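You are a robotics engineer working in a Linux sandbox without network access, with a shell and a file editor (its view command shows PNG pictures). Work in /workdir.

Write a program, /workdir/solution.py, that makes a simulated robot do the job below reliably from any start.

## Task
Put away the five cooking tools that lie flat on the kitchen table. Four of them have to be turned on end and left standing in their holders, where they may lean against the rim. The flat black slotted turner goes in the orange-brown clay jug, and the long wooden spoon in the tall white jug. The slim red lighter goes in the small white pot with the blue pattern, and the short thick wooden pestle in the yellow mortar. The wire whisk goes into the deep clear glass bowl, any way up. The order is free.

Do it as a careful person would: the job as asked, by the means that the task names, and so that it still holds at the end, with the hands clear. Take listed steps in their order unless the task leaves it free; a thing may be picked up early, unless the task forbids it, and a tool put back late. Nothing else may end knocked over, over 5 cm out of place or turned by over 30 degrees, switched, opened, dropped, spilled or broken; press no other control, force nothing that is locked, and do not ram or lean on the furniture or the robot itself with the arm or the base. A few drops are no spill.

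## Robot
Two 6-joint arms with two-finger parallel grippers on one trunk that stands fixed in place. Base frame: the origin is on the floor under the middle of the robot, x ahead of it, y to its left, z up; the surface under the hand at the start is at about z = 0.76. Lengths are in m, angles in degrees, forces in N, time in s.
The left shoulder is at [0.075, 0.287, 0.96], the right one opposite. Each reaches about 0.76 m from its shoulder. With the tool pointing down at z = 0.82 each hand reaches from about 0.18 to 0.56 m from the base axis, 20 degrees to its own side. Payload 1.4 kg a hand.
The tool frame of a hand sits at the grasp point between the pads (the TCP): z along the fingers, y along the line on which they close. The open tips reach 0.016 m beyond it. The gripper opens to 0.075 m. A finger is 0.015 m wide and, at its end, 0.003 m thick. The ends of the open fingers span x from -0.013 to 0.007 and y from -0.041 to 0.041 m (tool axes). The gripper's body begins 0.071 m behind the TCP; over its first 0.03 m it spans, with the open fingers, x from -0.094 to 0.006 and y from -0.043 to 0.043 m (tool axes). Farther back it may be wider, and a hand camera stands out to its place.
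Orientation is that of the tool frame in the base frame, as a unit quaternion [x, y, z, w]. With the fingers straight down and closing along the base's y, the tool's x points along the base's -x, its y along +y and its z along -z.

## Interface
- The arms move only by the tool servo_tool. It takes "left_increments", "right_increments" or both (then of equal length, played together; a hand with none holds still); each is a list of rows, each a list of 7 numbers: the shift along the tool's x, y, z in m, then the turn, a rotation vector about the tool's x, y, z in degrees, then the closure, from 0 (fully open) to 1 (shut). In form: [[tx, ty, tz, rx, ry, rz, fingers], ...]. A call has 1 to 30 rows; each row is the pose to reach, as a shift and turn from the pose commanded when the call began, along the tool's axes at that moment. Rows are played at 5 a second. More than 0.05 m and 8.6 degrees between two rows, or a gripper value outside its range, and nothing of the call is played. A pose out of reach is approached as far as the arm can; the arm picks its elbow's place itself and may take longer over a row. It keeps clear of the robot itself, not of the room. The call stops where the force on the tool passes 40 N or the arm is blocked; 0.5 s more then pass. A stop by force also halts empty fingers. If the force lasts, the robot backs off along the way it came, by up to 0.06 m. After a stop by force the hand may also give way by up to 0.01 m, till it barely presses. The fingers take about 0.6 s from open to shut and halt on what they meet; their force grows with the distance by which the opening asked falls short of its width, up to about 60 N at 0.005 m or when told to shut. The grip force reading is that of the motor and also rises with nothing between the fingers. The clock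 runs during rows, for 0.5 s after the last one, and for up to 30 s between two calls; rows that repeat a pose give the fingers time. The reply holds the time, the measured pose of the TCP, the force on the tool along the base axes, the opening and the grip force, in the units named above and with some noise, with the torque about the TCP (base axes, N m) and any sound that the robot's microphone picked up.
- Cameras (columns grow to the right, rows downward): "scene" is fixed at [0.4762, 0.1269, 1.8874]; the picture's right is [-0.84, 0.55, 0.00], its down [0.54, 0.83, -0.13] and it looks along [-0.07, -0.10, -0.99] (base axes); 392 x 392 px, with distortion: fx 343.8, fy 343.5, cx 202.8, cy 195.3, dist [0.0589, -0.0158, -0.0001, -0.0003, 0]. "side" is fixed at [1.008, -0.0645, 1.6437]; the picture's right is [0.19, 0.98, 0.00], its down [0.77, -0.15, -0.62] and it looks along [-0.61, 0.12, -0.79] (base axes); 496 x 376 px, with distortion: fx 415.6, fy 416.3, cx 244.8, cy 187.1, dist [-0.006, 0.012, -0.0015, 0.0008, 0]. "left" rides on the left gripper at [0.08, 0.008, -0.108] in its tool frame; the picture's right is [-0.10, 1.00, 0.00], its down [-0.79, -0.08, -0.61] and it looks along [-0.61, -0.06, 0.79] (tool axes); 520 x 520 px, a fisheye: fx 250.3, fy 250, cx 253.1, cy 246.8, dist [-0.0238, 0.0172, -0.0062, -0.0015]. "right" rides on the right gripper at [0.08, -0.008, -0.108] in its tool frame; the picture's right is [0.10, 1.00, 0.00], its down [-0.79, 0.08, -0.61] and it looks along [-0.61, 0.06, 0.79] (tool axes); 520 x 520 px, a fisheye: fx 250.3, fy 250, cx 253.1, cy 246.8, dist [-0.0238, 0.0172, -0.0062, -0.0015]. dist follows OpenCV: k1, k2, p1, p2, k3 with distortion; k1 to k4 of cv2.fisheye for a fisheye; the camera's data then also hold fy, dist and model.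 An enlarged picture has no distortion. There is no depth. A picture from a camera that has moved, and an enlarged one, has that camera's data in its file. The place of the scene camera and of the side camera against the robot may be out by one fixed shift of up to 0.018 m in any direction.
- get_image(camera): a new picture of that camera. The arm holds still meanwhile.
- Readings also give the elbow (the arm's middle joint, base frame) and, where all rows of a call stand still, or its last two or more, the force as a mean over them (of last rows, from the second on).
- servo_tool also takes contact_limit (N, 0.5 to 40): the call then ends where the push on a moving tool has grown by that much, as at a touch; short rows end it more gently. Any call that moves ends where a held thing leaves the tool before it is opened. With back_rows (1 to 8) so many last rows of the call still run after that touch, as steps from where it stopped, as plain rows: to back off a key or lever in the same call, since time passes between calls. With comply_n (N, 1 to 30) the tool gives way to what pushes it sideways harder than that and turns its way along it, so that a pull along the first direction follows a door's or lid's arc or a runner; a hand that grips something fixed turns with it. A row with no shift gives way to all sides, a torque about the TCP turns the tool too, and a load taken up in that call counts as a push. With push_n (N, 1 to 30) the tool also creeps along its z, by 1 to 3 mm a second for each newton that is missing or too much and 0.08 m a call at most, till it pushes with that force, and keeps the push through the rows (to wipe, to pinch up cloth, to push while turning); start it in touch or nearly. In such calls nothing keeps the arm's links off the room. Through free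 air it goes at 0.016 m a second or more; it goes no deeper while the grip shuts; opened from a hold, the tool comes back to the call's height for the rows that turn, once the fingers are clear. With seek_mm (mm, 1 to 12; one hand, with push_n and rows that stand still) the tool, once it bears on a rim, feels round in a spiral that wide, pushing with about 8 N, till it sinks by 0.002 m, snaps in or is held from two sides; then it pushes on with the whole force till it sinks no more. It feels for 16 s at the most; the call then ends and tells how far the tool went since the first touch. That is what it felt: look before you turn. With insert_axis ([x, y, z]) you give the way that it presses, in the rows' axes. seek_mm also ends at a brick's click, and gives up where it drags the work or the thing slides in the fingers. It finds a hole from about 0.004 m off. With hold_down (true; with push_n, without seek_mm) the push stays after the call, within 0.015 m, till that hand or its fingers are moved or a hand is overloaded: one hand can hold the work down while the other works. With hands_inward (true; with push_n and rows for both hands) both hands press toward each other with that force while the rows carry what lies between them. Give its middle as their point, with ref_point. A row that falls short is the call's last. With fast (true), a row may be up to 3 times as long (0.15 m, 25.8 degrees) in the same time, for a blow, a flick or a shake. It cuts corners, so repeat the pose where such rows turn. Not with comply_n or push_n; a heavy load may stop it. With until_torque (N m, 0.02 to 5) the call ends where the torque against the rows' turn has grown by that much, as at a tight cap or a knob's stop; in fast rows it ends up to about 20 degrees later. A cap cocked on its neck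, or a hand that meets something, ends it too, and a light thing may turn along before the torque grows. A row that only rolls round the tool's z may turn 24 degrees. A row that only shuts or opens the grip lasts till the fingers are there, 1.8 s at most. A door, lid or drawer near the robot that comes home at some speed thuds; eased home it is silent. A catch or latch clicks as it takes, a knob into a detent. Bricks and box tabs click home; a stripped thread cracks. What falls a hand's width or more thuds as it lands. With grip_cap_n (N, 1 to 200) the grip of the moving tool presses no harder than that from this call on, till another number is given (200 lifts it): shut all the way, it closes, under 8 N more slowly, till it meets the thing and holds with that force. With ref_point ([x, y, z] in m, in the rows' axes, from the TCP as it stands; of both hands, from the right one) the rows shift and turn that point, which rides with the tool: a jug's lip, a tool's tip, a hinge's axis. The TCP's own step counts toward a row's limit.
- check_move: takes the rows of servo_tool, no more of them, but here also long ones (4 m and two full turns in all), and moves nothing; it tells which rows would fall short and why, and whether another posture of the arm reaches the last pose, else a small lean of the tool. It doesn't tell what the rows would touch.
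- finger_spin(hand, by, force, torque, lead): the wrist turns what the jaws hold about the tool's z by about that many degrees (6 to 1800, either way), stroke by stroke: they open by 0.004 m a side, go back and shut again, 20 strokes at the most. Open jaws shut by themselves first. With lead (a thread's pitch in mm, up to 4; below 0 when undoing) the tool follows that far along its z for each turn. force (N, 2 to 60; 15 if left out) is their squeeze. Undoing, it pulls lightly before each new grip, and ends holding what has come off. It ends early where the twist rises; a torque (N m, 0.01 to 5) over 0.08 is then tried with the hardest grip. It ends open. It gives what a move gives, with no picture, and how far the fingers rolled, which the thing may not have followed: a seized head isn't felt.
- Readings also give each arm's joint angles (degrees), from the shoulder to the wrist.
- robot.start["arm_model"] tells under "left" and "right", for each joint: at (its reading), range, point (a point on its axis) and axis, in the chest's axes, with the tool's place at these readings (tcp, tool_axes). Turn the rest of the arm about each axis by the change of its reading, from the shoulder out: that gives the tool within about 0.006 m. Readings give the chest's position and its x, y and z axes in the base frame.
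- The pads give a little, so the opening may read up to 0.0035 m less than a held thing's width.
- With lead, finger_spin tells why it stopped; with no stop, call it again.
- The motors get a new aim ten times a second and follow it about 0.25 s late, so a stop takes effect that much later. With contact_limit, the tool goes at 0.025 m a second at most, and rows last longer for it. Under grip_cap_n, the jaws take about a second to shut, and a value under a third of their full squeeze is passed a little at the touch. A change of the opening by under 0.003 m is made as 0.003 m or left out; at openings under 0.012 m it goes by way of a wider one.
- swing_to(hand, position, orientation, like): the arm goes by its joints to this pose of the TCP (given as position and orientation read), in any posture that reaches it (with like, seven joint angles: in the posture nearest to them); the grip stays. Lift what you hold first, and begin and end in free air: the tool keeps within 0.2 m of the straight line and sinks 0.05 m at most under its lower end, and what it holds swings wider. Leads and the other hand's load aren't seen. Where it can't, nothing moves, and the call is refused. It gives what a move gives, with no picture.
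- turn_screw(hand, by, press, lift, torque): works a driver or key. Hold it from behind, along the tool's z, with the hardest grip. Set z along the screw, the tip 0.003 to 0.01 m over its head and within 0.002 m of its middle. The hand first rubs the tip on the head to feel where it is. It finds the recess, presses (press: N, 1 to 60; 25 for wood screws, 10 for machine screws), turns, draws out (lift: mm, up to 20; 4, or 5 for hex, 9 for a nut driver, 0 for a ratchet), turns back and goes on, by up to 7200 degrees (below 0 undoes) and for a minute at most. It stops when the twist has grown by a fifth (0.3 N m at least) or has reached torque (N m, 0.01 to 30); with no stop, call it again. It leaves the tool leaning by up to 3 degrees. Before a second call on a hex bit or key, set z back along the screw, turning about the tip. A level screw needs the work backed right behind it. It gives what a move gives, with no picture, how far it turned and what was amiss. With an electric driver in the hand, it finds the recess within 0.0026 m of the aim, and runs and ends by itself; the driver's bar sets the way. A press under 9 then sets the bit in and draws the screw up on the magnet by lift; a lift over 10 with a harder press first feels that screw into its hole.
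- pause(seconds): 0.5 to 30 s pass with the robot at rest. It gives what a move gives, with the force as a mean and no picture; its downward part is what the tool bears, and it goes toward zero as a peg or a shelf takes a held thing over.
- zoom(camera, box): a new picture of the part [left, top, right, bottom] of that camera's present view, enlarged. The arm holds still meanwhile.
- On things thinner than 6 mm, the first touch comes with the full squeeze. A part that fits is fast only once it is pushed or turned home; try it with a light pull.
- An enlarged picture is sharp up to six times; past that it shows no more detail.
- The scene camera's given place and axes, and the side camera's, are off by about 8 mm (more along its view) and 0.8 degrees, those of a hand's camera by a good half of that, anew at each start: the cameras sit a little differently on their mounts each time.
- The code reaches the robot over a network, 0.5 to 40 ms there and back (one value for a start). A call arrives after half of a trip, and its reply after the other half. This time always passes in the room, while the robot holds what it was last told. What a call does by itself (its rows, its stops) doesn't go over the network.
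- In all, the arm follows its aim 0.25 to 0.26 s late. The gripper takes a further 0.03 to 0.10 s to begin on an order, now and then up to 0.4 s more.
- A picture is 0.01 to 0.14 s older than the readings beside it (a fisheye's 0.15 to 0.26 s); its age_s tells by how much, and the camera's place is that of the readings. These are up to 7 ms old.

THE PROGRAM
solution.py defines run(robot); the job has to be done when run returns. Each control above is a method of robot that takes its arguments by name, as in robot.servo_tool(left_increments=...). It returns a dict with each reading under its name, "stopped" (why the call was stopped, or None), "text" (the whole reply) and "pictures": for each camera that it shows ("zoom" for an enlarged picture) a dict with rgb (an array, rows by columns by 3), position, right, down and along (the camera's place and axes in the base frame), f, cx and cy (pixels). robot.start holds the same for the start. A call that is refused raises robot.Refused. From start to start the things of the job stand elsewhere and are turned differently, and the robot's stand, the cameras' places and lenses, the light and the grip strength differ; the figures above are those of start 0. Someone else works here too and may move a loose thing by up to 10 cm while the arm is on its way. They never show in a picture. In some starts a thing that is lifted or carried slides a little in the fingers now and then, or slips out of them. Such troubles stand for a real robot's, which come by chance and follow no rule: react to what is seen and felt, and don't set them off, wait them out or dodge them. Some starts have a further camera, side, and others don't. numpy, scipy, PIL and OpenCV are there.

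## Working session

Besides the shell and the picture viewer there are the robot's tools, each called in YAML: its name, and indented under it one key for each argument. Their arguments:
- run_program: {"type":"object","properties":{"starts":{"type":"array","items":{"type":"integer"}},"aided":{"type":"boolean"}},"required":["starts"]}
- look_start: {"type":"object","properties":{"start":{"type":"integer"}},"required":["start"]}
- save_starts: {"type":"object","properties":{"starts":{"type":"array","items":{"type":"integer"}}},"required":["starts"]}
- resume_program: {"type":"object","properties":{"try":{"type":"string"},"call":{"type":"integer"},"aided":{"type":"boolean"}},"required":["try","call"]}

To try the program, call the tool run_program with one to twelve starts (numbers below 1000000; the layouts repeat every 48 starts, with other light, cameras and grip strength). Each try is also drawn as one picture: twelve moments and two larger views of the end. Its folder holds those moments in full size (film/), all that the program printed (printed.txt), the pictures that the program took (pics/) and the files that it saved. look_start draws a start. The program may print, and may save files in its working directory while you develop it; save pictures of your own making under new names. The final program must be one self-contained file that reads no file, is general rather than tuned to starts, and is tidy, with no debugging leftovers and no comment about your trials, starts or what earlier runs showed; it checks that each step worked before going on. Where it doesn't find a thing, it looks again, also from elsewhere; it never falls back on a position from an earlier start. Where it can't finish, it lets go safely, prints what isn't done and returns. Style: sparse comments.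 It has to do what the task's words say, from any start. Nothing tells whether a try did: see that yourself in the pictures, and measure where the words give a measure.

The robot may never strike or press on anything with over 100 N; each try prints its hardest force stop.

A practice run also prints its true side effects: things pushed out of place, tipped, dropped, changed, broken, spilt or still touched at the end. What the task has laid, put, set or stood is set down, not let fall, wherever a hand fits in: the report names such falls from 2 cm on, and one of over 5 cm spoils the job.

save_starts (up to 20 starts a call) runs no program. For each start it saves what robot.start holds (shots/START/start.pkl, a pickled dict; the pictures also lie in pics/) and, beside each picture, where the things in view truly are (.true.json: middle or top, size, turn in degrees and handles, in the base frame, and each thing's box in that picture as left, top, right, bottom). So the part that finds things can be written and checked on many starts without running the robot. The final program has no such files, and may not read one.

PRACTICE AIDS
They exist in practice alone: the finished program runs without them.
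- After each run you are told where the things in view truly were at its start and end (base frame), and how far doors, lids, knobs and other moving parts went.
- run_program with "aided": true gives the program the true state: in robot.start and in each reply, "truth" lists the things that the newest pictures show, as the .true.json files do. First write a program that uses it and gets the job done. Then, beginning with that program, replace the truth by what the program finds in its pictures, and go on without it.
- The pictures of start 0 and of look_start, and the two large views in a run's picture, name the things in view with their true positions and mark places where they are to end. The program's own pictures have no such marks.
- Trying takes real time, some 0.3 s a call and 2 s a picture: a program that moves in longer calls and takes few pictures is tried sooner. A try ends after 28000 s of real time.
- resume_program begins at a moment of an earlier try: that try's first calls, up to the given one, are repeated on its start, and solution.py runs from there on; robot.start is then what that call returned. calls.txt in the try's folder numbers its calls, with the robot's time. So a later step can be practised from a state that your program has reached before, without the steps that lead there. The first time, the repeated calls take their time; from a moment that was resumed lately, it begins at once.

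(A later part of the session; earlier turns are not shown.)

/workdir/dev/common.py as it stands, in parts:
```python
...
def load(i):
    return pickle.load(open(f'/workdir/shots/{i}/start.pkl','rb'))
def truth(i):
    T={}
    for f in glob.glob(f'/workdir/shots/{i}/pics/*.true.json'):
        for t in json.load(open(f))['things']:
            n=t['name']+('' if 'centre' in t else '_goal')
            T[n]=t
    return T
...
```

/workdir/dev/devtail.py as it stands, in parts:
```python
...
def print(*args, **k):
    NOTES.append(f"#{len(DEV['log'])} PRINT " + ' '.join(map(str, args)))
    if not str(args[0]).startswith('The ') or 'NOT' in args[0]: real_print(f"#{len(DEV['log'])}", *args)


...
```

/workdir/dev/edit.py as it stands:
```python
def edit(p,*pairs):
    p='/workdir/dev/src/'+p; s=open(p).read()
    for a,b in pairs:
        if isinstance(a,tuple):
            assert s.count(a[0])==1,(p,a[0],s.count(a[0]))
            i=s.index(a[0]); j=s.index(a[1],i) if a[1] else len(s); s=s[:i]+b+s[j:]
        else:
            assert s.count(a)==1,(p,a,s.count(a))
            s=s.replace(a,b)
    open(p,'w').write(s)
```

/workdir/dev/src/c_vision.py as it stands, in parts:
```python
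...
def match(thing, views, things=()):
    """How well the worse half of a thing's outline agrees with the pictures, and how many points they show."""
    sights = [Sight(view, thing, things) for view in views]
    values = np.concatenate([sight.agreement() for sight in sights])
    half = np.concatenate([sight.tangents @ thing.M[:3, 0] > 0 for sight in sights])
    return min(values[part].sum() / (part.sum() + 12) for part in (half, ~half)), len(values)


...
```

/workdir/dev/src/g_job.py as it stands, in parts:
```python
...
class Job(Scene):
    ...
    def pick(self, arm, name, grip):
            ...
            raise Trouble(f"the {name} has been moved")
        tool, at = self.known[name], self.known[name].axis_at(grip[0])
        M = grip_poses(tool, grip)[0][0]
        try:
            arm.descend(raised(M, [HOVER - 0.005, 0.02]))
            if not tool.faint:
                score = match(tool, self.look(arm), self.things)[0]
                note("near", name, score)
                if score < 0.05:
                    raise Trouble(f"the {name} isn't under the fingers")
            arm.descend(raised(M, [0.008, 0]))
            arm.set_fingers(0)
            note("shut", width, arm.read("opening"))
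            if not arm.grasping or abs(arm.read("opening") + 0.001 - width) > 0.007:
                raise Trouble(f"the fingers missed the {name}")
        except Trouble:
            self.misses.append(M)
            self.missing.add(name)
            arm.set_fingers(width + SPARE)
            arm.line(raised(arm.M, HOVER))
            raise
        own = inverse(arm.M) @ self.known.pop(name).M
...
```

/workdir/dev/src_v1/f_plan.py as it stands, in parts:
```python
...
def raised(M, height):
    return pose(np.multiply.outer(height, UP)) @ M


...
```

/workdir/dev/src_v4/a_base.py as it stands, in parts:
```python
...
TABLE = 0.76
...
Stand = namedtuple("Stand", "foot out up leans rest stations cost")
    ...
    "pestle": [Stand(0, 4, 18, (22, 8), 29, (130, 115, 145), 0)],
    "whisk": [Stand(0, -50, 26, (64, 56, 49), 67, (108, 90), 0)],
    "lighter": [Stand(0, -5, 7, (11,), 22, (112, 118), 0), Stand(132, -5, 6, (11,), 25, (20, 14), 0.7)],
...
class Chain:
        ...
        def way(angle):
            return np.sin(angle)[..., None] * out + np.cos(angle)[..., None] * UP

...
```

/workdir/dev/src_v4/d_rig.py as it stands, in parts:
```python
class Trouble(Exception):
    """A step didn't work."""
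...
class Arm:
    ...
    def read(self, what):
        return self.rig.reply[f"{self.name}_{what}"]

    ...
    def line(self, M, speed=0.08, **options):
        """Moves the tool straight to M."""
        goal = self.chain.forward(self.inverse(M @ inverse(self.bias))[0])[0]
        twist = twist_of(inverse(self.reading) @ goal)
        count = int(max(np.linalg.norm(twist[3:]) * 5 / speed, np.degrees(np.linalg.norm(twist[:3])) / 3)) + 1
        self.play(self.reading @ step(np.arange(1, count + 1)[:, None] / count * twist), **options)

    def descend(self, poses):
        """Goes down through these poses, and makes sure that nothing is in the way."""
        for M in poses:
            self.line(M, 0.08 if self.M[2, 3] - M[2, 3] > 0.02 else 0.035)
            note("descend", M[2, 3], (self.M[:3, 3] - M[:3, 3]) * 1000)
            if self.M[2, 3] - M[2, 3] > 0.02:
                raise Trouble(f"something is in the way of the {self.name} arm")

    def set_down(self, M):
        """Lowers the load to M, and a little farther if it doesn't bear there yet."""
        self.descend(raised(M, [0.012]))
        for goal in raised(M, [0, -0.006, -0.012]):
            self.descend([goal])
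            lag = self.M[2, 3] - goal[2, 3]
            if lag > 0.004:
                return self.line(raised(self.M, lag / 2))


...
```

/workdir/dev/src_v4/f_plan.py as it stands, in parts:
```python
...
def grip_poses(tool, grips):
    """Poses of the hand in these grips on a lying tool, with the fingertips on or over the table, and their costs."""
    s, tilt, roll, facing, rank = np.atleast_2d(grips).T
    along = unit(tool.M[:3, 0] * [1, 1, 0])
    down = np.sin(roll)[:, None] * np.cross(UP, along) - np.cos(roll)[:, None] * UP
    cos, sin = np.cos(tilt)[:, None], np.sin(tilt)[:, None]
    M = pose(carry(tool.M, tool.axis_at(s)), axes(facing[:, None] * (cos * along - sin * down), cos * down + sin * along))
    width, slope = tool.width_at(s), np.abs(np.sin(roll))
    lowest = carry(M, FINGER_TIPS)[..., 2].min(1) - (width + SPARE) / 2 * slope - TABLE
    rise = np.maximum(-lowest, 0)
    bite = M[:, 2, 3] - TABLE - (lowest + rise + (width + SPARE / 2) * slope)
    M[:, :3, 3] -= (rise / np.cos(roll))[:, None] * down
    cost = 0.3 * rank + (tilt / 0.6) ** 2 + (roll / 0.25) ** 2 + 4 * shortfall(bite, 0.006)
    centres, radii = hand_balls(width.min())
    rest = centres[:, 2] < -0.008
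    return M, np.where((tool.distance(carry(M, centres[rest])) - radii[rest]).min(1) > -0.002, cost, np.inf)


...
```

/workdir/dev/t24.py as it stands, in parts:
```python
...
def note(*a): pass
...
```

```bash
cd /workdir/dev; python3 - <<'E'
from edit import edit
edit('d_rig.py',(('    def descend(self','    def set_down'),'''    def descend(self, poses):
        """Goes down through these poses. Where the tool lags, a nudge tells friction from something in the way."""
        for M in poses:
            self.line(M, 0.08 if self.M[2, 3] - M[2, 3] > 0.02 else 0.025)
            note("descend", M[2, 3], (self.M[:3, 3] - M[:3, 3]) * 1000)
            height = self.M[2, 3]
            if height - M[2, 3] > 0.02:
                self.line(raised(self.M, -0.012), 0.025)
                note("nudge", (height - self.M[2, 3]) * 1000)
                if height - self.M[2, 3] < 0.005:
                    raise Trouble(f"something is in the way of the {self.name} arm")

'''))
edit('f_plan.py',('rise = np.maximum(-lowest, 0)','rise = np.maximum(0.15 * (M[:, 2, 3] - TABLE) - lowest, 0)'),
 ('with the fingertips on or over the table','with the fingertips just over the table'))
edit('g_job.py',('if score < 0.05:','if score < 0.17:'))
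E
cat t24.py t41.py; grep -h " near " /workdir/runs/01[12]_*/notes.txt | awk '{print $4,$5}' | sort | awk '{a[$1]=a[$1]" "$2} END{for(k in a) print k,a[k]}'; grep -h "left .*whisk" /workdir/runs/01[12]_*/notes.txt | head -20
```

```text
from t22 import *
def note(*a): pass
import dv; dv.note=note
class FT:
    def __init__(s,W): s.x=min(W['turner'].balls()[0][:,0].min(),W['spoon'].balls()[0][:,0].min(),W['pestle'].balls()[0][:,0].min())-0.02
    def inset(s,p): return np.minimum(p[...,0]-s.x,0.46-p[...,1])
    def bare(s,p): return s.inset(p)
if __name__=='__main__':
  order=[[n for n in HOLDERS if n[0]==c][0] for c in sys.argv[2]]
  for i in (range(int(sys.argv[1]),48,2) if len(sys.argv[1])==1 else range(48) if sys.argv[1]=='all' else map(int,sys.argv[1].split(','))):
    W=world(i); O={}; t0=time.time(); tb=FT(W)
    for n in order:
        o=''
        for rep in range(3):
            Ps=[Planner(a,list(W.values()),tb,[]) for a in rig.arms]; holder=W[HOLDERS[n]]
            p=plan_for(W[n],holder,Ps)
            if p.arm is None or p.cost==np.inf: o+=f' {n[:3]} NONE'; break
            P=Ps[p.arm.name=='right']; G=grip_poses(W[n],p.grip)[0][0]
            room=P.clearance(p.arm.inverse(G[None])[0],W[n].width_at(p.grip[0])+SPARE,None,n,True)[0]
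            o+=f' {n[0].upper()}{p.arm.name[0]}{p.cost:.1f}'+(f'({room*1000:.0f})' if room<0.012 else '')+('>' if p.stand is None else '' if p.stand.cost==0 else '^')
            load=W[n].moved(inverse(G)@W[n].M)
            if p.stand is None:
                sh,c=good_shifts(W[n],holder,Ps); c=P.rate_on_table(c,sh@G,0.024,n); W[n]=W[n].moved(sh[c.argmin()]@W[n].M); continue
            pl=P.placings(W[n],holder,p.stand); c=P.rate_placings(load,*pl); k=c.argmin(); path=pl[0][:,k]
            q,m=p.arm.inverse(path@inverse(load.M)); room=P.clearance(q,0.045,None,n).min()
            o+=('t' if k%2 else '')+(f'[{room*1000:.0f},m{m.min():.0f}]' if room<0.014 or m.min()<7 else '')
            W[n]=W[n].moved(path[-1]); W[n]=W[n].moved(W[n].upright(holder,p.stand,[p.stand.rest],[np.degrees(np.arctan2(*(path[-1,1::-1,0]*(-1 if p.stand.foot else 1))))],[0])[0]) if n in('spoon','lighter') else W[n]; break
        O[n]=o
    print(f'{i:2d}',''.join(O[n] for n in sorted(O)),flush=True)
from t24 import *
for i in (42,20,40,39,47,12):
  W=world(i); tb=FT(W); a=rig.arms[0]; tool=W['whisk']; holder=W['bowl']; P=Planner(a,list(W.values()),tb,[])
  print(i,holder.middle)
  for st,lean,out,up in ((108,64,-50,26),(108,55,-50,26),(108,45,-50,26),(108,55,-40,18),(108,45,-30,12),(108,50,-35,15)):
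    stand=Stand(0,out,up,(lean,),67,(st,),0); grips=grips_at(stand.stations); pl=P.placings(tool,holder,stand); res=[]
    own=grip_poses(tool,grips)[1]
    for k in np.nonzero((grips[:,2]==0)&(own<np.inf))[0]:
        load=tool.moved(inverse(grip_poses(tool,grips[k])[0][0])@tool.M); c=P.rate_placings(load,*pl); res.append((c.min()+own[k],k,c.argmin(),load,c.min()))
    c,k,j,load,c0=min(res,key=lambda r:r[0]); M=pl[0][:,j]@inverse(load.M); q,m=a.inverse(M)
    print('  ',st,lean,f'{c:.1f} {c0:.1f}','tilt',np.degrees(grips[k,1]).round(),grips[k,3],'way',pl[0][-1,j,:3,0],'z',M[-1,:3,2],'q',q[-1].round(),'m',m.round(),'room',(P.clearance(q,0.045,None,'whisk')*1000).round())
lighter  0.071 0.316 0.395 0.417 0.420 0.471 0.472 0.486 0.486 0.489 0.501 0.519 0.523 0.531
turner  0.387 0.395 0.407 0.409 0.490 0.491 0.504 0.527 0.532 0.538
whisk  0.291 0.318 0.346 0.361 0.383 0.384 0.400 0.409
#266 c150 left 0.429 [whisk mid [0.686 0.339 0.841] x [ 0.906 -0.002  0.423] err [-6 -7 -2] true yaw -5.0 tilt 45]
#169 c130 left 0.436 [whisk mid [0.699 0.472 0.844] x [0.021 0.89  0.455] err [ 0 11  0] true yaw 88.0 tilt 45]
#150 c136 left 0.380 [whisk mid [0.669 0.388 0.844] x [-0.103  0.877  0.469] err [15  8 -1] true yaw 91.0 tilt 43]
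#206 c137 left 0.338 [whisk mid [0.706 0.274 0.842] x [-0.017 -0.9    0.435] err [1 1 3] true yaw -84.0 tilt 109]
#170 c126 left 0.351 [whisk mid [0.774 0.45  0.842] x [0.249 0.837 0.487] err [-2  2  5] true yaw 84.0 tilt 128]
#249 c140 left 0.299 [whisk mid [0.782 0.473 0.842] x [0.29  0.905 0.31 ] err [-6 -3  7] true yaw 72.0 tilt 145]
#148 c111 left 0.374 [whisk mid [0.723 0.451 0.842] x [0.294 0.828 0.478] err [-2 -8  4] true yaw 81.0 tilt 123]
#291 c176 left 0.406 [whisk mid [0.644 0.305 0.84 ] x [0.045 0.887 0.46 ] err [ 9  6 -4] true yaw 87.0 tilt 48]
#174 c129 left 0.358 [whisk mid [0.756 0.336 0.837] x [ 0.745 -0.526  0.409] err [-1 -8 -4] true yaw -40.0 tilt 73]
#173 c124 left 0.384 [whisk mid [0.708 0.451 0.84 ] x [0.114 0.901 0.419] err [-15  -4   0] true yaw 91.0 tilt 103]
#167 c120 left 0.447 [whisk mid [0.668 0.453 0.84 ] x [-0.035  0.909  0.415] err [-12   8  -6] true yaw 91.0 tilt 39]
#229 c134 left 0.392 [whisk mid [0.747 0.424 0.841] x [0.221 0.869 0.443] err [ -7 -10   2] true yaw 83.0 tilt 99]
#233 c139 left 0.307 [whisk mid [0.786 0.451 0.826] x [0.253 0.896 0.366] err [ -1  -2 -14] true yaw 82.0 tilt 97]
```

```bash
cd /workdir/dev; python3 - <<'E'
from common import *
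T=truth(344)
for k,v in T.items(): print(k,{a:b for a,b in v.items() if a not in('box','name')})
E
ls /workdir/runs/012_start346/film
```

```text
pestle {'centre': [0.416, -0.352, 0.783], 'size': [0.038, 0.038, 0.17], 'yaw': -84.0, 'tilt': 87, 'foot_top_z': [0.753, 0.812]}
mortar_goal {'top': [0.607, -0.292, 0.774], 'size': [0.05, 0.05], 'yaw': 94.0}
turner {'centre': [0.374, 0.173, 0.77], 'size': [0.327, 0.077, 0.019], 'yaw': -92.0, 'tilt': 0, 'foot_top_z': [0.76, 0.779], 'handles': [[0.378, 0.278, 0.769]]}
clay jug_goal {'top': [0.66, 0.04, 0.765], 'size': [0.062, 0.062], 'yaw': -90.0}
wooden spoon {'centre': [0.403, -0.23, 0.77], 'size': [0.299, 0.048, 0.016], 'yaw': -91.0, 'tilt': 10, 'foot_top_z': [0.754, 0.786], 'handles': [[0.404, -0.171, 0.77]]}
milk jug_goal {'top': [0.655, -0.133, 0.765], 'size': [0.056, 0.056], 'yaw': 15.0}
lighter {'centre': [0.545, -0.033, 0.766], 'size': [0.022, 0.012, 0.132], 'yaw': 0.0, 'tilt': 90, 'foot_top_z': [0.76, 0.772]}
lighter pot_goal {'top': [0.536, -0.157, 0.765], 'size': [0.05, 0.05], 'yaw': 3.0}
whisk {'centre': [0.476, 0.112, 0.787], 'size': [0.289, 0.056, 0.053], 'yaw': 83.0, 'tilt': 0, 'foot_top_z': [0.76, 0.813], 'handles': [[0.468, 0.032, 0.774]]}
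glass bowl {'centre': [0.639, 0.223, 0.796], 'size': [0.184, 0.184, 0.072], 'yaw': 179.0, 'tilt': 0, 'foot_top_z': [0.76, 0.832]}
blue and white pot {'centre': [0.536, -0.157, 0.808], 'size': [0.08, 0.076, 0.095], 'yaw': 3.0, 'tilt': 0, 'foot_top_z': [0.76, 0.855]}
mortar {'centre': [0.607, -0.292, 0.804], 'size': [0.136, 0.136, 0.088], 'yaw': 94.0, 'tilt': 0, 'foot_top_z': [0.76, 0.848]}
milk jug {'centre': [0.667, -0.13, 0.835], 'size': [0.123, 0.094, 0.151], 'yaw': 15.0, 'tilt': 0, 'foot_top_z': [0.76, 0.911]}
00_0s.png
01_29s.png
02_53s.png
03_74s.png
04_122s.png
05_159s.png
06_208s.png
07_259s.png
08_327s.png
09_384s.png
10_485s.png
11_569s.png
```

View /workdir/runs/012_start346/film.png

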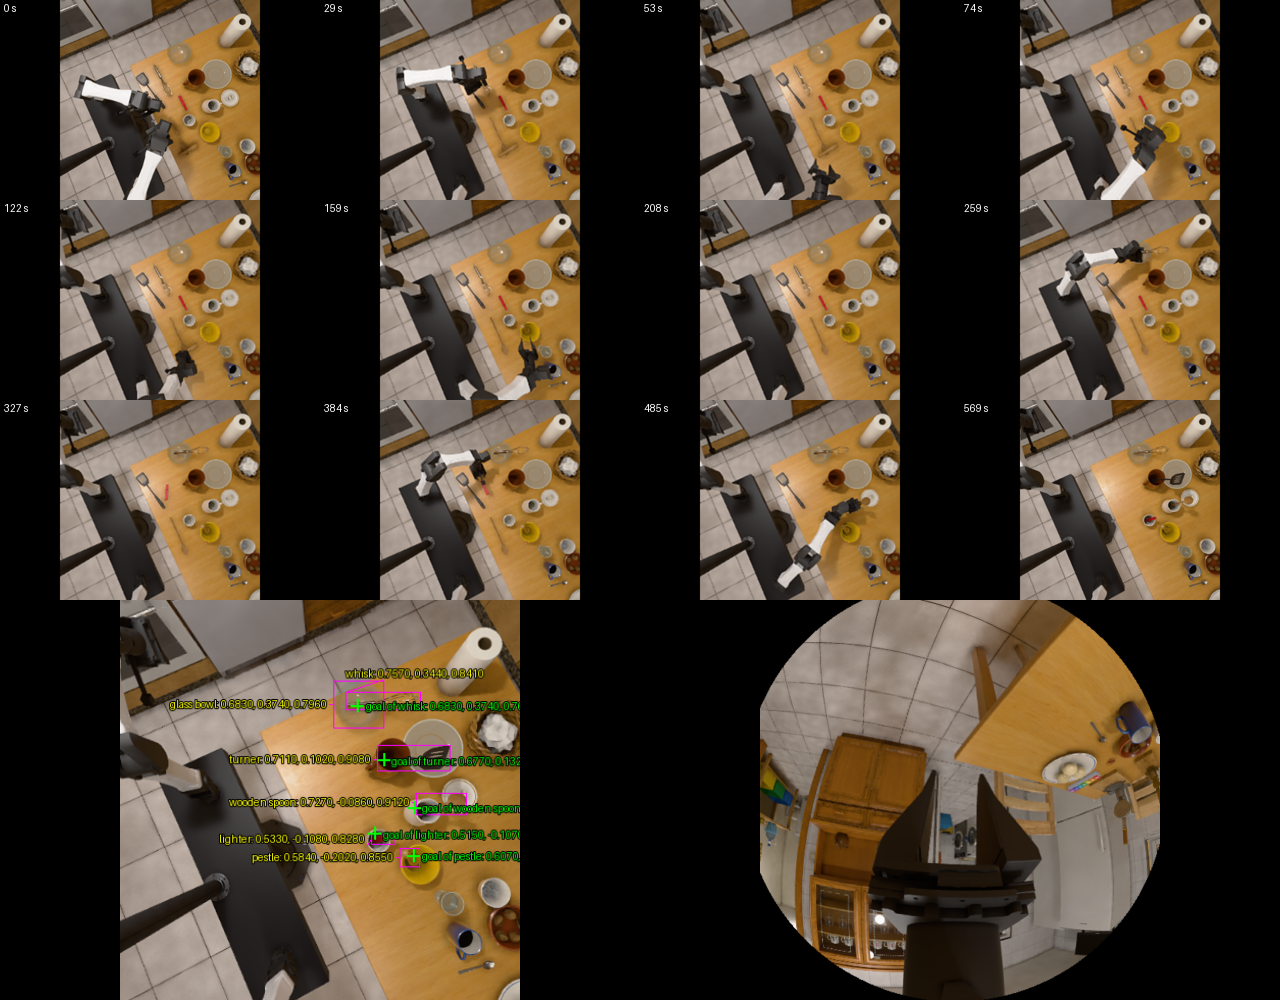

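```bash
cd /workdir/dev; (OMP_NUM_THREADS=1 python3 t24.py all w > /tmp/a.txt 2>&1); python3 - <<'E'
from edit import edit
edit('a_base.py',('Stand(0, -50, 26, (64, 56, 49), 67, (108, 90), 0)','Stand(0, -64, 35, (68, 60, 52), 71, (108, 90), 0)'))
E
OMP_NUM_THREADS=1 python3 t24.py all w > /tmp/b.txt 2>&1; paste /tmp/a.txt /tmp/b.txt | awk -F'\t' '{printf "%-34s %s\n",$1,$2}' | head -50
```

```text
 0  Wl0.3                           0  Wl0.1
 1  Wl2.0t                          1  Wl1.0
 2  Wl0.8                           2  Wl0.1
 3  Wl1.2                           3  Wl0.7
 4  Wl0.3                           4  Wl0.1
 5  Wl1.2                           5  Wl0.1
 6  Wl0.9                           6  Wl0.1
 7  Wl3.0                           7  Wl2.6
 8  Wl1.0                           8  Wl0.4
 9  Wl1.7t                          9  Wl1.0
10  Wl1.4                          10  Wl0.9t
11  Wl2.2                          11  Wl1.2
12  Wl2.7                          12  Wl2.2
13  Wl2.5t                         13  Wl2.1
14  Wl0.9                          14  Wl0.2
15  Wl0.3                          15  Wl0.1
16  Wl2.2                          16  Wl1.6t
17  Wl1.5                          17  Wl1.4
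18  Wl2.1                          18  Wl1.0
19  Wl0.5                          19  Wl0.4
20  Wl3.8                          20  Wl2.7t
21  Wl0.4                          21  Wl0.2
22  Wl1.0t                         22  Wl0.2
23  Wl0.8                          23  Wl0.7
24  Wl0.4                          24  Wl0.1
25  Wl0.5                          25  Wl0.2
26  Wl0.7                          26  Wl0.4
27  Wl1.5                          27  Wl0.8
28  Wl1.1                          28  Wl0.1
29  Wl0.8                          29  Wl0.1
30  Wl2.1t[21,m7]                  30  Wl1.1
31  Wl0.8                          31  Wl0.5
32  Wl1.9                          32  Wl1.0
33  Wl1.1                          33  Wl0.4
34  Wl0.8                          34  Wl0.1
35  Wl1.6                          35  Wl1.5
36  Wl0.9                          36  Wl0.4
37  Wl1.4                          37  Wl0.9
38  Wl0.7                          38  Wl0.3
39  Wl3.4                          39  Wl2.1
40  Wl3.5t                         40  Wl3.2t
41  Wl0.3                          41  Wl0.0
42  Wl3.8                          42  Wl3.2t
43  Wl2.1                          43  Wl1.0
44  Wl0.4                          44  Wl0.2
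45  Wl1.5t                         45  Wl0.9
46  Wl1.0                          46  Wl0.9
47  Wl3.4                          47  Wl2.7t
```

```bash
cd /workdir/dev; python3 - <<'E'
from edit import edit
edit('a_base.py',('(68, 60, 52), 71','(68, 61, 55), 71'))
E
OMP_NUM_THREADS=1 python3 t24.py all w | tr '\n' ' ' | tr -s ' '; python3 build.py
```

```text
 0 Wl0.1 1 Wl1.0 2 Wl0.1 3 Wl0.7 4 Wl0.1 5 Wl0.1 6 Wl0.1 7 Wl2.6 8 Wl0.4 9 Wl1.0 10 Wl0.9t 11 Wl1.2 12 Wl2.2 13 Wl2.0t 14 Wl0.2 15 Wl0.1 16 Wl1.6t 17 Wl1.4 18 Wl1.0 19 Wl0.4 20 Wl2.8t 21 Wl0.2 22 Wl0.2 23 Wl0.7 24 Wl0.1 25 Wl0.2 26 Wl0.4 27 Wl0.8 28 Wl0.1 29 Wl0.1 30 Wl1.1 31 Wl0.5 32 Wl1.0 33 Wl0.4 34 Wl0.1 35 Wl1.5 36 Wl0.4 37 Wl0.9 38 Wl0.3 39 Wl2.1 40 Wl3.1t 41 Wl0.0 42 Wl3.2t 43 Wl1.0 44 Wl0.2 45 Wl0.9 46 Wl0.9 47 Wl2.8t 1742 lines
```

run_program:
  starts: [18,24,344,3030,4062,3036,40,42]
  aided: true

```text
start 18: the program ran to its end; ended at 471 s after 338 calls; force stops 0; side effects: none; picture: runs/018_start18/film.png
truly, at the start (base frame, m): pestle middle [0.416, -0.302, 0.783], turned -84.0 degrees; mortar top [0.702, -0.19, 0.774], turned 16.0 degrees; turner middle [0.341, 0.157, 0.77], turned 95.0 degrees; clay jug top [0.66, 0.09, 0.765], turned -90.0 degrees; wooden spoon middle [0.403, -0.18, 0.77], turned -91.0 degrees; milk jug top [0.63, -0.033, 0.765], turned -3.0 degrees; lighter middle [0.545, 0.017, 0.766], turned 0.0 degrees; lighter pot top [0.505, -0.207, 0.765], turned 167.0 degrees; whisk middle [0.48, 0.25, 0.787], turned -90.0 degrees; glass bowl middle [0.702, 0.377, 0.796], turned -66.0 degrees; blue and white pot middle [0.505, -0.207, 0.808], turned 167.0 degrees; mug middle [0.62, -0.542, 0.806], turned -130.0 degrees; water glass middle [0.64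, -0.4, 0.808], turned -90.0 degrees; milk jug middle [0.642, -0.034, 0.835], turned -3.0 degrees; clay jug middle [0.676, 0.09, 0.843], turned -90.0 degrees
truly, at the end (base frame, m): pestle middle [0.68, -0.232, 0.857], turned 35.0 degrees; mortar top [0.702, -0.19, 0.774], turned 16.0 degrees; turner middle [0.693, 0.059, 0.908], turned -43.0 degrees; clay jug top [0.66, 0.09, 0.765], turned -90.0 degrees; wooden spoon middle [0.657, -0.035, 0.903], turned -1.0 degrees; milk jug top [0.63, -0.033, 0.765], turned -3.0 degrees; lighter middle [0.5, -0.204, 0.823], turned -132.0 degrees; lighter pot top [0.505, -0.207, 0.765], turned 167.0 degrees; whisk middle [0.699, 0.303, 0.845], turned -89.0 degrees; glass bowl middle [0.702, 0.377, 0.796], turned -66.0 degrees

start 24: the program ran to its end; ended at 596 s after 452 calls; force stops 0; side effects: none; picture: runs/018_start24/film.png
truly, at the start (base frame, m): pestle middle [0.366, -0.352, 0.783], turned -84.0 degrees; mortar top [0.633, -0.295, 0.774], turned 160.0 degrees; turner middle [0.307, 0.152, 0.77], turned -88.0 degrees; clay jug top [0.589, 0.025, 0.765], turned -4.0 degrees; wooden spoon middle [0.353, -0.23, 0.77], turned -91.0 degrees; milk jug top [0.615, -0.139, 0.765], turned 170.0 degrees; lighter middle [0.495, -0.033, 0.766], turned 0.0 degrees; lighter pot top [0.47, -0.17, 0.765], turned 89.0 degrees; whisk middle [0.43, 0.2, 0.787], turned -90.0 degrees; glass bowl middle [0.6, 0.22, 0.796], turned -90.0 degrees; clay jug middle [0.59, 0.041, 0.843], turned -4.0 degrees; blue and white pot middle [0.47, -0.17, 0.808], turned 89.0 degrees; water glass middle [0.59, -0.45, 0.808], turned -90.0 degrees; mug middle [0.57, -0.592, 0.806], turned -130.0 degrees
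truly, at the end (base frame, m): pestle middle [0.672, -0.321, 0.856], turned 121.0 degrees; mortar top [0.633, -0.295, 0.774], turned 160.0 degrees; turner middle [0.623, -0.006, 0.908], turned -47.0 degrees; wooden spoon middle [0.641, -0.14, 0.903], turned -4.0 degrees; lighter middle [0.479, -0.19, 0.83], turned 7.0 degrees; lighter pot top [0.47, -0.17, 0.765], turned 89.0 degrees; whisk middle [0.657, 0.171, 0.846], turned -45.0 degrees; glass bowl middle [0.6, 0.22, 0.796], turned -90.0 degrees
#366 Trying again: the left arm stopped: stopped in row 4 (left hand): the held thing left the tool; the commanded pose is now the measured one

start 344: the program ran to its end; ended at 507 s after 365 calls; force stops 0; side effects: none; picture: runs/018_start344/film.png
truly, at the start (base frame, m): pestle middle [0.416, -0.352, 0.783], turned -84.0 degrees; mortar top [0.607, -0.292, 0.774], turned 94.0 degrees; turner middle [0.374, 0.173, 0.77], turned -92.0 degrees; clay jug top [0.66, 0.04, 0.765], turned -90.0 degrees; wooden spoon middle [0.403, -0.23, 0.77], turned -91.0 degrees; milk jug top [0.655, -0.133, 0.765], turned 15.0 degrees; lighter middle [0.545, -0.033, 0.766], turned 0.0 degrees; lighter pot top [0.536, -0.157, 0.765], turned 3.0 degrees; whisk middle [0.476, 0.112, 0.787], turned 83.0 degrees; glass bowl middle [0.639, 0.223, 0.796], turned 179.0 degrees; blue and white pot middle [0.536, -0.157, 0.808], turned 3.0 degrees; mortar middle [0.607, -0.292, 0.804], turned 94.0 degrees; milk jug middle [0.667, -0.13, 0.835], turned 15.0 degrees
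truly, at the end (base frame, m): pestle middle [0.589, -0.249, 0.857], turned -154.0 degrees; mortar top [0.607, -0.292, 0.774], turned 94.0 degrees; turner middle [0.705, 0.036, 0.908], turned 0.0 degrees; wooden spoon middle [0.675, -0.15, 0.903], turned -41.0 degrees; milk jug top [0.655, -0.133, 0.765], turned 15.0 degrees; lighter middle [0.532, -0.151, 0.823], turned -143.0 degrees; whisk middle [0.641, 0.297, 0.845], turned 87.0 degrees; glass bowl middle [0.639, 0.223, 0.796], turned 179.0 degrees
#121 Trying again: the left arm stopped: stopped in row 4 (left hand): the held thing left the tool; the commanded pose is now the measured one

start 3030: the program ran to its end; ended at 583 s after 440 calls; force stops 0; side effects: none; picture: runs/018_start3030/film.png
truly, at the start (base frame, m): pestle middle [0.307, -0.28, 0.783], turned -95.0 degrees; mortar top [0.554, -0.302, 0.774], turned -105.0 degrees; turner middle [0.306, 0.227, 0.77], turned 86.0 degrees; clay jug top [0.61, 0.04, 0.765], turned -90.0 degrees; wooden spoon middle [0.316, -0.158, 0.77], turned -102.0 degrees; milk jug top [0.6, -0.115, 0.765], turned -60.0 degrees; lighter middle [0.495, -0.033, 0.766], turned 0.0 degrees; lighter pot top [0.42, -0.101, 0.765], turned -2.0 degrees; whisk middle [0.471, 0.22, 0.787], turned -81.0 degrees; glass bowl middle [0.659, 0.296, 0.796], turned 98.0 degrees; blue and white pot middle [0.42, -0.101, 0.808], turned -2.0 degrees; milk jug middle [0.606, -0.126, 0.835], turned -60.0 degrees; clay jug middle [0.626, 0.04, 0.843], turned -90.0 degrees; mortar middle [0.554, -0.302, 0.804], turned -105.0 degrees
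truly, at the end (base frame, m): pestle middle [0.597, -0.323, 0.857], turned 124.0 degrees; mortar top [0.554, -0.302, 0.774], turned -105.0 degrees; turner middle [0.644, 0.01, 0.908], turned -39.0 degrees; clay jug top [0.61, 0.04, 0.765], turned -90.0 degrees; wooden spoon middle [0.631, -0.109, 0.912], turned 11.0 degrees; milk jug top [0.6, -0.115, 0.765], turned -60.0 degrees; lighter middle [0.434, -0.086, 0.83], turned 152.0 degrees; whisk middle [0.653, 0.369, 0.844], turned 89.0 degrees; glass bowl middle [0.659, 0.296, 0.796], turned 98.0 degrees
#157 Trying again: the whisk has been moved

start 4062: the program ran to its end; ended at 476 s after 359 calls; force stops 0; side effects: none; picture: runs/018_start4062/film.png
truly, at the start (base frame, m): pestle middle [0.416, -0.302, 0.783], turned -84.0 degrees; mortar top [0.597, -0.235, 0.774], turned -88.0 degrees; turner middle [0.378, 0.155, 0.77], turned -93.0 degrees; clay jug top [0.663, 0.203, 0.765], turned 112.0 degrees; wooden spoon middle [0.403, -0.18, 0.77], turned -91.0 degrees; milk jug top [0.651, -0.044, 0.765], turned -99.0 degrees; lighter middle [0.545, 0.017, 0.766], turned 0.0 degrees; lighter pot top [0.53, -0.09, 0.765], turned -90.0 degrees; whisk middle [0.48, 0.25, 0.787], turned -90.0 degrees; glass bowl middle [0.685, 0.387, 0.796], turned -179.0 degrees; blue and white pot middle [0.53, -0.09, 0.808], turned -90.0 degrees; clay jug middle [0.648, 0.197, 0.843], turned 112.0 degrees; mortar middle [0.597, -0.235, 0.804], turned -88.0 degrees; milk jug middle [0.649, -0.056, 0.835], turned -99.0 degrees
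truly, at the end (base frame, m): pestle middle [0.571, -0.196, 0.855], turned -160.0 degrees; mortar top [0.597, -0.235, 0.774], turned -88.0 degrees; turner middle [0.709, 0.208, 0.907], turned 4.0 degrees; clay jug top [0.663, 0.203, 0.765], turned 112.0 degrees; wooden spoon middle [0.669, -0.063, 0.903], turned -51.0 degrees; lighter middle [0.53, -0.109, 0.829], turned -6.0 degrees; lighter pot top [0.53, -0.09, 0.765], turned -90.0 degrees; whisk middle [0.744, 0.434, 0.846], turned 48.0 degrees; glass bowl middle [0.685, 0.387, 0.796], turned -179.0 degrees

start 3036: the program ran to its end; ended at 421 s after 318 calls; force stops 0; side effects: none; picture: runs/018_start3036/film.png
truly, at the start (base frame, m): pestle middle [0.466, -0.302, 0.783], turned -84.0 degrees; mortar top [0.646, -0.26, 0.774], turned -88.0 degrees; turner middle [0.43, 0.18, 0.77], turned -90.0 degrees; clay jug top [0.71, 0.09, 0.765], turned -90.0 degrees; wooden spoon middle [0.453, -0.18, 0.77], turned -91.0 degrees; milk jug top [0.751, -0.11, 0.765], turned 32.0 degrees; lighter middle [0.595, 0.017, 0.766], turned 0.0 degrees; lighter pot top [0.592, -0.112, 0.765], turned -75.0 degrees; whisk middle [0.54, 0.125, 0.787], turned 91.0 degrees; glass bowl middle [0.7, 0.27, 0.796], turned -90.0 degrees; blue and white pot middle [0.592, -0.112, 0.808], turned -75.0 degrees
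truly, at the end (base frame, m): pestle middle [0.603, -0.281, 0.857], turned -155.0 degrees; mortar top [0.646, -0.26, 0.774], turned -88.0 degrees; turner middle [0.755, 0.078, 0.908], turned -9.0 degrees; wooden spoon middle [0.778, -0.112, 0.903], turned -3.0 degrees; milk jug top [0.751, -0.11, 0.765], turned 32.0 degrees; lighter middle [0.576, -0.109, 0.828], turned -101.0 degrees; lighter pot top [0.592, -0.112, 0.765], turned -75.0 degrees; whisk middle [0.735, 0.342, 0.839], turned 78.0 degrees; glass bowl middle [0.7, 0.27, 0.796], turned -90.0 degrees

start 40: the program ran to its end; ended at 633 s after 438 calls; force stops 0; side effects: none; picture: runs/018_start40/film.png
truly, at the start (base frame, m): pestle middle [0.466, -0.352, 0.783], turned -84.0 degrees; mortar top [0.67, -0.321, 0.774], turned -85.0 degrees; turner middle [0.43, 0.13, 0.77], turned -90.0 degrees; clay jug top [0.681, 0.015, 0.765], turned -92.0 degrees; wooden spoon middle [0.453, -0.23, 0.77], turned -91.0 degrees; milk jug top [0.778, -0.176, 0.765], turned -174.0 degrees; lighter middle [0.595, -0.033, 0.766], turned 0.0 degrees; lighter pot top [0.534, -0.193, 0.765], turned 0.0 degrees; whisk middle [0.531, 0.149, 0.787], turned -90.0 degrees; glass bowl middle [0.738, 0.321, 0.796], turned -11.0 degrees; blue and white pot middle [0.534, -0.193, 0.808], turned 0.0 degrees
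truly, at the end (base frame, m): pestle middle [0.652, -0.278, 0.856], turned -170.0 degrees; mortar top [0.67, -0.321, 0.774], turned -85.0 degrees; turner middle [0.712, -0.019, 0.908], turned -44.0 degrees; clay jug top [0.681, 0.015, 0.765], turned -92.0 degrees; wooden spoon middle [0.789, -0.201, 0.903], turned -73.0 degrees; lighter middle [0.544, -0.176, 0.83], turned 171.0 degrees; lighter pot top [0.534, -0.193, 0.765], turned 0.0 degrees; whisk middle [0.776, 0.251, 0.837], turned -58.0 degrees; glass bowl middle [0.738, 0.32, 0.796], turned -12.0 degrees
#139 Trying again: the whisk has been moved
#283 Trying again: the right arm stopped: stopped in row 4 (right hand): the held thing left the tool; the commanded pose is now the measured one

start 42: the program ran to its end; ended at 745 s after 503 calls; force stops 0; side effects: none; picture: runs/018_start42/film.png
truly, at the start (base frame, m): pestle middle [0.416, -0.302, 0.783], turned -84.0 degrees; mortar top [0.722, -0.259, 0.774], turned -83.0 degrees; turner middle [0.386, 0.219, 0.77], turned -85.0 degrees; clay jug top [0.628, 0.063, 0.765], turned -88.0 degrees; wooden spoon middle [0.403, -0.18, 0.77], turned -91.0 degrees; lighter middle [0.545, 0.017, 0.766], turned 0.0 degrees; lighter pot top [0.497, -0.149, 0.765], turned 87.0 degrees; whisk middle [0.522, 0.259, 0.787], turned 90.0 degrees; glass bowl middle [0.751, 0.378, 0.796], turned -81.0 degrees; blue and white pot middle [0.497, -0.149, 0.808], turned 87.0 degrees; clay jug middle [0.644, 0.063, 0.843], turned -88.0 degrees; mug middle [0.62, -0.542, 0.806], turned -130.0 degrees; water glass middle [0.64, -0.4, 0.808], turned -90.0 degrees
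truly, at the end (base frame, m): pestle middle [0.679, -0.279, 0.857], turned 45.0 degrees; mortar top [0.722, -0.259, 0.774], turned -83.0 degrees; turner middle [0.673, 0.062, 0.908], turned -2.0 degrees; wooden spoon middle [0.696, -0.071, 0.904], turned -2.0 degrees; milk jug top [0.67, -0.07, 0.765], turned -90.0 degrees; lighter middle [0.514, -0.162, 0.83], turned 46.0 degrees; lighter pot top [0.497, -0.149, 0.765], turned 87.0 degrees; whisk middle [0.788, 0.305, 0.835], turned -68.0 degrees; glass bowl middle [0.751, 0.377, 0.796], turned -81.0 degrees
#70 Trying again: the right arm stopped: stopped in row 4 (right hand): the held thing left the tool; the commanded pose is now the measured one
#242 Trying again: the fingers missed the lighter
#416 Trying again: the left arm stopped: stopped in row 9 (left hand): the held thing left the tool; the commanded pose is now the measured one
```

```bash
cd /workdir/dev; cat nn.sh; cat forces.py; cat > audit.py <<'E'
import sys,pickle,numpy as np,re,glob
for d in sorted(sum([glob.glob('/workdir/runs/'+a+'*') for a in sys.argv[1:]],[])):
    st,log,ev=pickle.load(open(d+'/log.pkl','rb')); N=open(d+'/notes.txt').read().splitlines()
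    F=[(max(np.linalg.norm(o[a+'_ft_force']) for a in('left','right')),k+1) for k,(n,t,kw,o) in enumerate(log) if 'left_ft_force' in o]
    print(d.split('/')[-1],'maxF',[(round(f),k) for f,k in sorted(F)[::-1][:3]],'tours',sum(e['tag']=='tour' for e in ev))
    print('   plans',' '.join(f"{l.split()[3][:3]}{float(l.split()[4]):.1f}{l.split()[5][0]}{'>' if l.endswith('None') else ''}" for l in N if ' plan ' in l),'| near',' '.join(l.split()[4] for l in N if ' near ' in l),'| left',' '.join(l.split()[3] for l in N if re.match(r'\S+ \S+ left ',l)),'| nudge',' '.join(l.split()[0]+':'+l.split()[3] for l in N if ' nudge ' in l))
    for l in N:
        if ' TEXT ' in l and 'stopped' not in l: print('   ',l[:200])
E
python3 audit.py 018_
```

```text
#!/bin/bash
# nn.sh start a b : notes between calls
d=$(ls -d /workdir/runs/*_start$1 | tail -1)
awk -v a=$2 -v b=$3 '{n=substr($1,2)+0} n>=a && n<=b' $d/notes.txt | grep -v -e vessel -e TEXT ${4:+-e $4} | cut -d' ' -f1,3- | cut -c1-190
from common import *
import sys
s,l=runlog(sys.argv[1]); a,b=int(sys.argv[2]),int(sys.argv[3])
np.set_printoptions(precision=1,suppress=True,linewidth=200)
for k,(n,t,kw,o) in enumerate(l,1):
    if a<=k<=b and 'left_position' in o:
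        h=[x[:-11] for x in kw if x.endswith('increments')]
        if h: hand=h[0]; r=np.array(kw[hand+'_increments']); d=f'{len(r)} rows {r[-1,:3]*1000} {r[-1,3:6]} g{r[-1,6]:.2f}'
        else: d=n
        try: print(k,hand,d,'| p',np.array(o[hand+'_position'])*1000,'F',o[hand+'_ft_force'],'q',o[hand+'_joint angles'],'open',o[hand+'_opening'],o[hand+'_finger_force'],o['stopped'],[x for x in o['text'].split('\n') if not x.startswith(('left','right','time','chest'))])
        except NameError: pass
018_start18 maxF [(14, 83), (13, 91), (12, 141)] tours 1
   plans pes3.7r whi0.7l lig8.7l spo0.8r tur0.6l | near 0.382 0.516 0.559 | left 0.258 0.422 0.376 0.349 0.342 | nudge 
018_start24 maxF [(16, 419), (14, 324), (12, 178)] tours 1
   plans pes4.8r> pes0.1r whi0.1l lig9.5l> lig0.9l spo0.1r tur0.1l tur0.2l | near 0.376 0.440 0.488 0.469 0.464 | left 0.394 0.293 0.301 0.391 0.198 | nudge 
018_start3030 maxF [(13, 412), (12, 361), (12, 353)] tours 1
   plans pes4.5r> pes0.0r whi0.2l whi0.1l lig8.1r> lig1.4r spo0.5r tur0.2l | near 0.370 0.346 0.356 0.498 | left 0.368 0.464 0.299 0.311 0.195 | nudge 
018_start3036 maxF [(13, 164), (13, 136), (12, 93)] tours 0
   plans pes2.8r whi2.5l lig8.8l spo1.7r tur0.5l | near 0.232 0.560 0.403 | left 0.226 0.396 0.440 0.398 0.314 | nudge 
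018_start344 maxF [(13, 347), (12, 336), (11, 109)] tours 1
   plans pes2.6r whi0.5l whi0.5l lig10.7l spo0.2r tur0.5l | near 0.368 0.339 0.414 0.475 | left 0.168 0.436 0.379 0.308 0.354 | nudge 
018_start40 maxF [(17, 413), (15, 194), (15, 369)] tours 3
   plans pes2.6r whi2.3l whi2.3l lig13.5r spo1.5r spo2.1r tur0.4l | near 0.350 0.403 0.463 | left 0.169 0.255 0.312 0.231 0.193 | nudge 
018_start4062 maxF [(15, 139), (13, 330), (13, 127)] tours 0
   plans pes2.8r whi1.1l lig7.2l> lig1.2l spo0.5r tur0.1l | near 0.321 0.362 0.449 0.441 | left 0.192 0.332 0.365 0.283 0.226 | nudge 
018_start42 maxF [(15, 474), (15, 129), (15, 228)] tours 4
   plans pes4.5r pes3.0r whi4.0l lig19.4l> lig15.3r spo0.5r tur0.3l tur0.6l | near 0.373 0.448 0.463 0.359 0.430 | left 0.172 0.305 0.422 0.235 0.316 | nudge 
```

```bash
cd /workdir/dev; ./nn.sh 42 210 330 route; cat ev.py | head -40
```

```text
#210 descend 0.848 [-0.79  -0.543  0.093]
#215 bias left [-0.2  0.1 -0.5  1.1 -3.7  3.8]
#217 left 0.305 [whisk mid [0.796 0.301 0.845] x [ 0.237 -0.849  0.473] err [ 8 -4 10] true yaw -68.0 tilt 147]
#226 review morta=0.389 clay =0.523 white=0.439 pot=0.520 bowl=0.245 turne=0.603 light=0.537 spoon=0.525 pestl=0.422 whisk=0.297
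#226 standing 0.408 [whisk mid [0.8   0.301 0.841] x [ 0.284 -0.85   0.444] err [12 -4  6] true yaw -68.0 tilt 147]
#226 search whisk (0.571) ([whisk mid [0.8   0.301 0.841] x [ 0.284 -0.85   0.444] err [12 -4  6] true yaw -68.0 tilt 147])
#226 plan lighter 19.411 left [ 0.1  0.7  0.1 -1.   4. ] None
#231 bias left [ 0.   0.7 -0.1  2.8 -8.6  1.1]
#233 track lighter 0.529 (0.467 0.383 0.373) [lighter mid [0.555 0.011 0.765] x [-0.01 -1.    0.  ] err [10 -6 -1] true yaw 0.0 tilt 90]
#234 descend 0.834 [-0.8  2.7 -3.1]
#235 descend 0.799 [ 3.4 -1.   2.3]
#237 bias left [ 0.2  1.2 -0.3  4.4 -7.1  2.8]
#237 near lighter 0.448
#238 descend 0.787 [ 0.499  1.475 -2.596]
#239 descend 0.779 [ 1.3 -0.4  6.1]
#240 shut 0.019 0.000
#242 Trying again: the fingers missed the lighter
#251 review morta=0.375 clay =0.517 white=0.439 pot=0.519 bowl=0.247 turne=0.604 light=0.132 spoon=0.529 pestl=0.430 whisk=0.401
#291 search lighter (0.606 0.512 0.394 0.393) ([lighter mid [0.56  0.014 0.766] x [ 0.194 -0.981  0.003] err [10 -7  0] true yaw 12.0 tilt 90])
#291 plan lighter 15.255 right [ 0.118 -0.698  0.279  1.     1.   ] 0
#296 bias right [-0.6  0.4  0.4  1.8 -6.  -4.2]
#298 track lighter 0.505 (0.483 0.375 0.364) [lighter mid [0.56  0.014 0.765] x [ 0.193 -0.981  0.001] err [10 -7 -1] true yaw 12.0 tilt 90]
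#299 descend 0.837 [-0.8 -1.2 -8.6]
#300 descend 0.802 [ 3.4  1.7 13.4]
#302 bias right [-0.9  0.4  0.4  2.6 -6.2 -4.7]
#302 near lighter 0.463
#303 descend 0.790 [-0.521  1.129 -1.267]
#304 descend 0.782 [-1.574  1.711  0.46 ]
#305 shut 0.019 0.017
#308 bias right [-0.9  0.2  0.2  3.1 -6.  -2.9]
#310 gauge (0.561 0.455) [-1.964  1.406 -0.571 -0.665 -0.494  0.225] [lighter mid [0.552 0.013 0.804] x [ 0.191 -0.981 -0.023] err [10 -6 -3] true yaw 11.0 tilt 91]
#310 placing 2.281 [ 0.135 -0.135  0.982] [ 0.135 -0.135  0.982]
#313 bias right [ 0.6  0.2 -0.2 -0.7 -4.6  0.1]
#315 track pot 0.244 (0.242) [pot mid [ 0.51  -0.156  0.856] x [ 1.    -0.021 -0.   ]]
#315 gauge (0.435 0.318) [ 8.1 -0.8 -0.4 -0.2 -1.5  0.6] [lighter mid [ 0.515 -0.151  0.989] x [ 0.097 -0.163  0.982] err [ 8 -6 -2] true yaw 48.0 tilt 11]
#315 placing 2.934 [ 0.135 -0.135  0.982] [ 0.135 -0.135  0.982]
#317 descend 0.988 [ 1.9 -0.3 -5.2]
#318 descend 0.949 [ 0.936 -0.233  2.281]
#319 descend 0.910 [-0.3 -0.5  9.5]
#321 bias right [ 0.7 -0.   0.1  1.7 -5.7  1.6]
#323 gauge (0.329 0.231) [ 6.4 -0.3  0.   3.6 -1.7  1.6] [lighter mid [ 0.518 -0.162  0.87 ] x [ 0.11  -0.148  0.983] err [10 -7  0] true yaw 39.0 tilt 11]
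#324 descend 0.893 [-1.641 -1.428 -2.637]
#325 descend 0.881 [ 0.159 -0.314  0.949]
#326 descend 0.875 [1.9 1.3 4.6]
from dv import *
import pickle
def note(*a): pass
import dv; dv.note=note
def events(run,prefix=''):
    return [e for e in pickle.load(open(f'/workdir/runs/{run}/log.pkl','rb'))[2] if e['tag'].startswith(prefix)]
def mk(n,M): return (Tool if n in TOOLS else Vessel)(n,M.copy())
def build(e,only=None):
    V=[]
    for d in e['views'][:only]:
        v=View(d['picture'],(lambda M: lambda view: M@step(view.error.x))(d['M']),[],spread(0,0),d['screens'],[mk(*l) for l in d['loads']])
        v.valid=packed(np.unpackbits(d["valid"])[:v.valid.size].reshape(v.valid.shape)); v.hand=d['arm']; V.append(v)
    tb=Table.__new__(Table); tb.__dict__.update(e['table'])
    if tb.room.dtype!=np.int16: tb.room=packed(tb.room)
    return V,[mk(n,M) for n,M in e['known'].items()],tb
def picture(v,things,extra=(),size=520,tag='',gamma=1):
    k=size/v.log.shape[0]; im=cv2.resize(rgb(v),None,fx=k,fy=k,interpolation=cv2.INTER_CUBIC)
    im=(255*(im/255.)**gamma).astype(np.uint8)
    for t in list(things)+list(extra):
        draw(v,Sight(v,t,things).points,im,k,(0,255,0) if t in things else [(0,255,255),(255,0,255),(255,255,0)][list(extra).index(t)%3])
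    im=im[:,max(0,(im.shape[1]-size)//2):][:,:size].copy(); cv2.putText(im,tag,(5,18),0,0.55,(255,255,255),2)
    return im
if __name__=='__main__':
    import sys
    E=events(sys.argv[1]); ims=[]
    for a in sys.argv[2:]:
        k,_,sel=a.partition(':'); e=[e for e in E if e['k']==int(k)][-1]; V,T,tb=build(e)
        ims+=[picture(v,T,v.loads,tag=f"{k} {e['tag']}") for j,v in enumerate(V) if not sel or '%x'%j in sel]
    save('c.png',grid(ims,min(len(ims),3 if len(ims) in(5,6,9) else 4 if len(ims)>4 else 2 if len(ims)==4 else 3)))
```

```bash
cd /workdir/dev; python3 - <<'E'
from edit import edit
edit('g_job.py',('''            arm.descend(raised(M, [0.008, 0]))
''','''            arm.descend(raised(M, [0.008, 0]))
            if arm.M[2, 3] - M[2, 3] > 0.0025:
                arm.descend([M])
'''))
E
cat > noside.py <<'E'


dev_run = run


def run(robot):
    robot.start['pictures'].pop('side')
    dev_run(robot)
E
python3 build.py noside.py; grep -h -B1 " shut " /workdir/runs/01[128]_*/notes.txt | grep descend | sed 's/.*\[//; s/\]//' | awk '{print int($3+10.5)-10}' | sort -n | uniq -c | tr '\n' ';'
```

```text
1752 lines
      4 -2;     20 -1;     42 0;     31 1;     17 2;      9 3;      2 4;      2 5;      1 6;
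```

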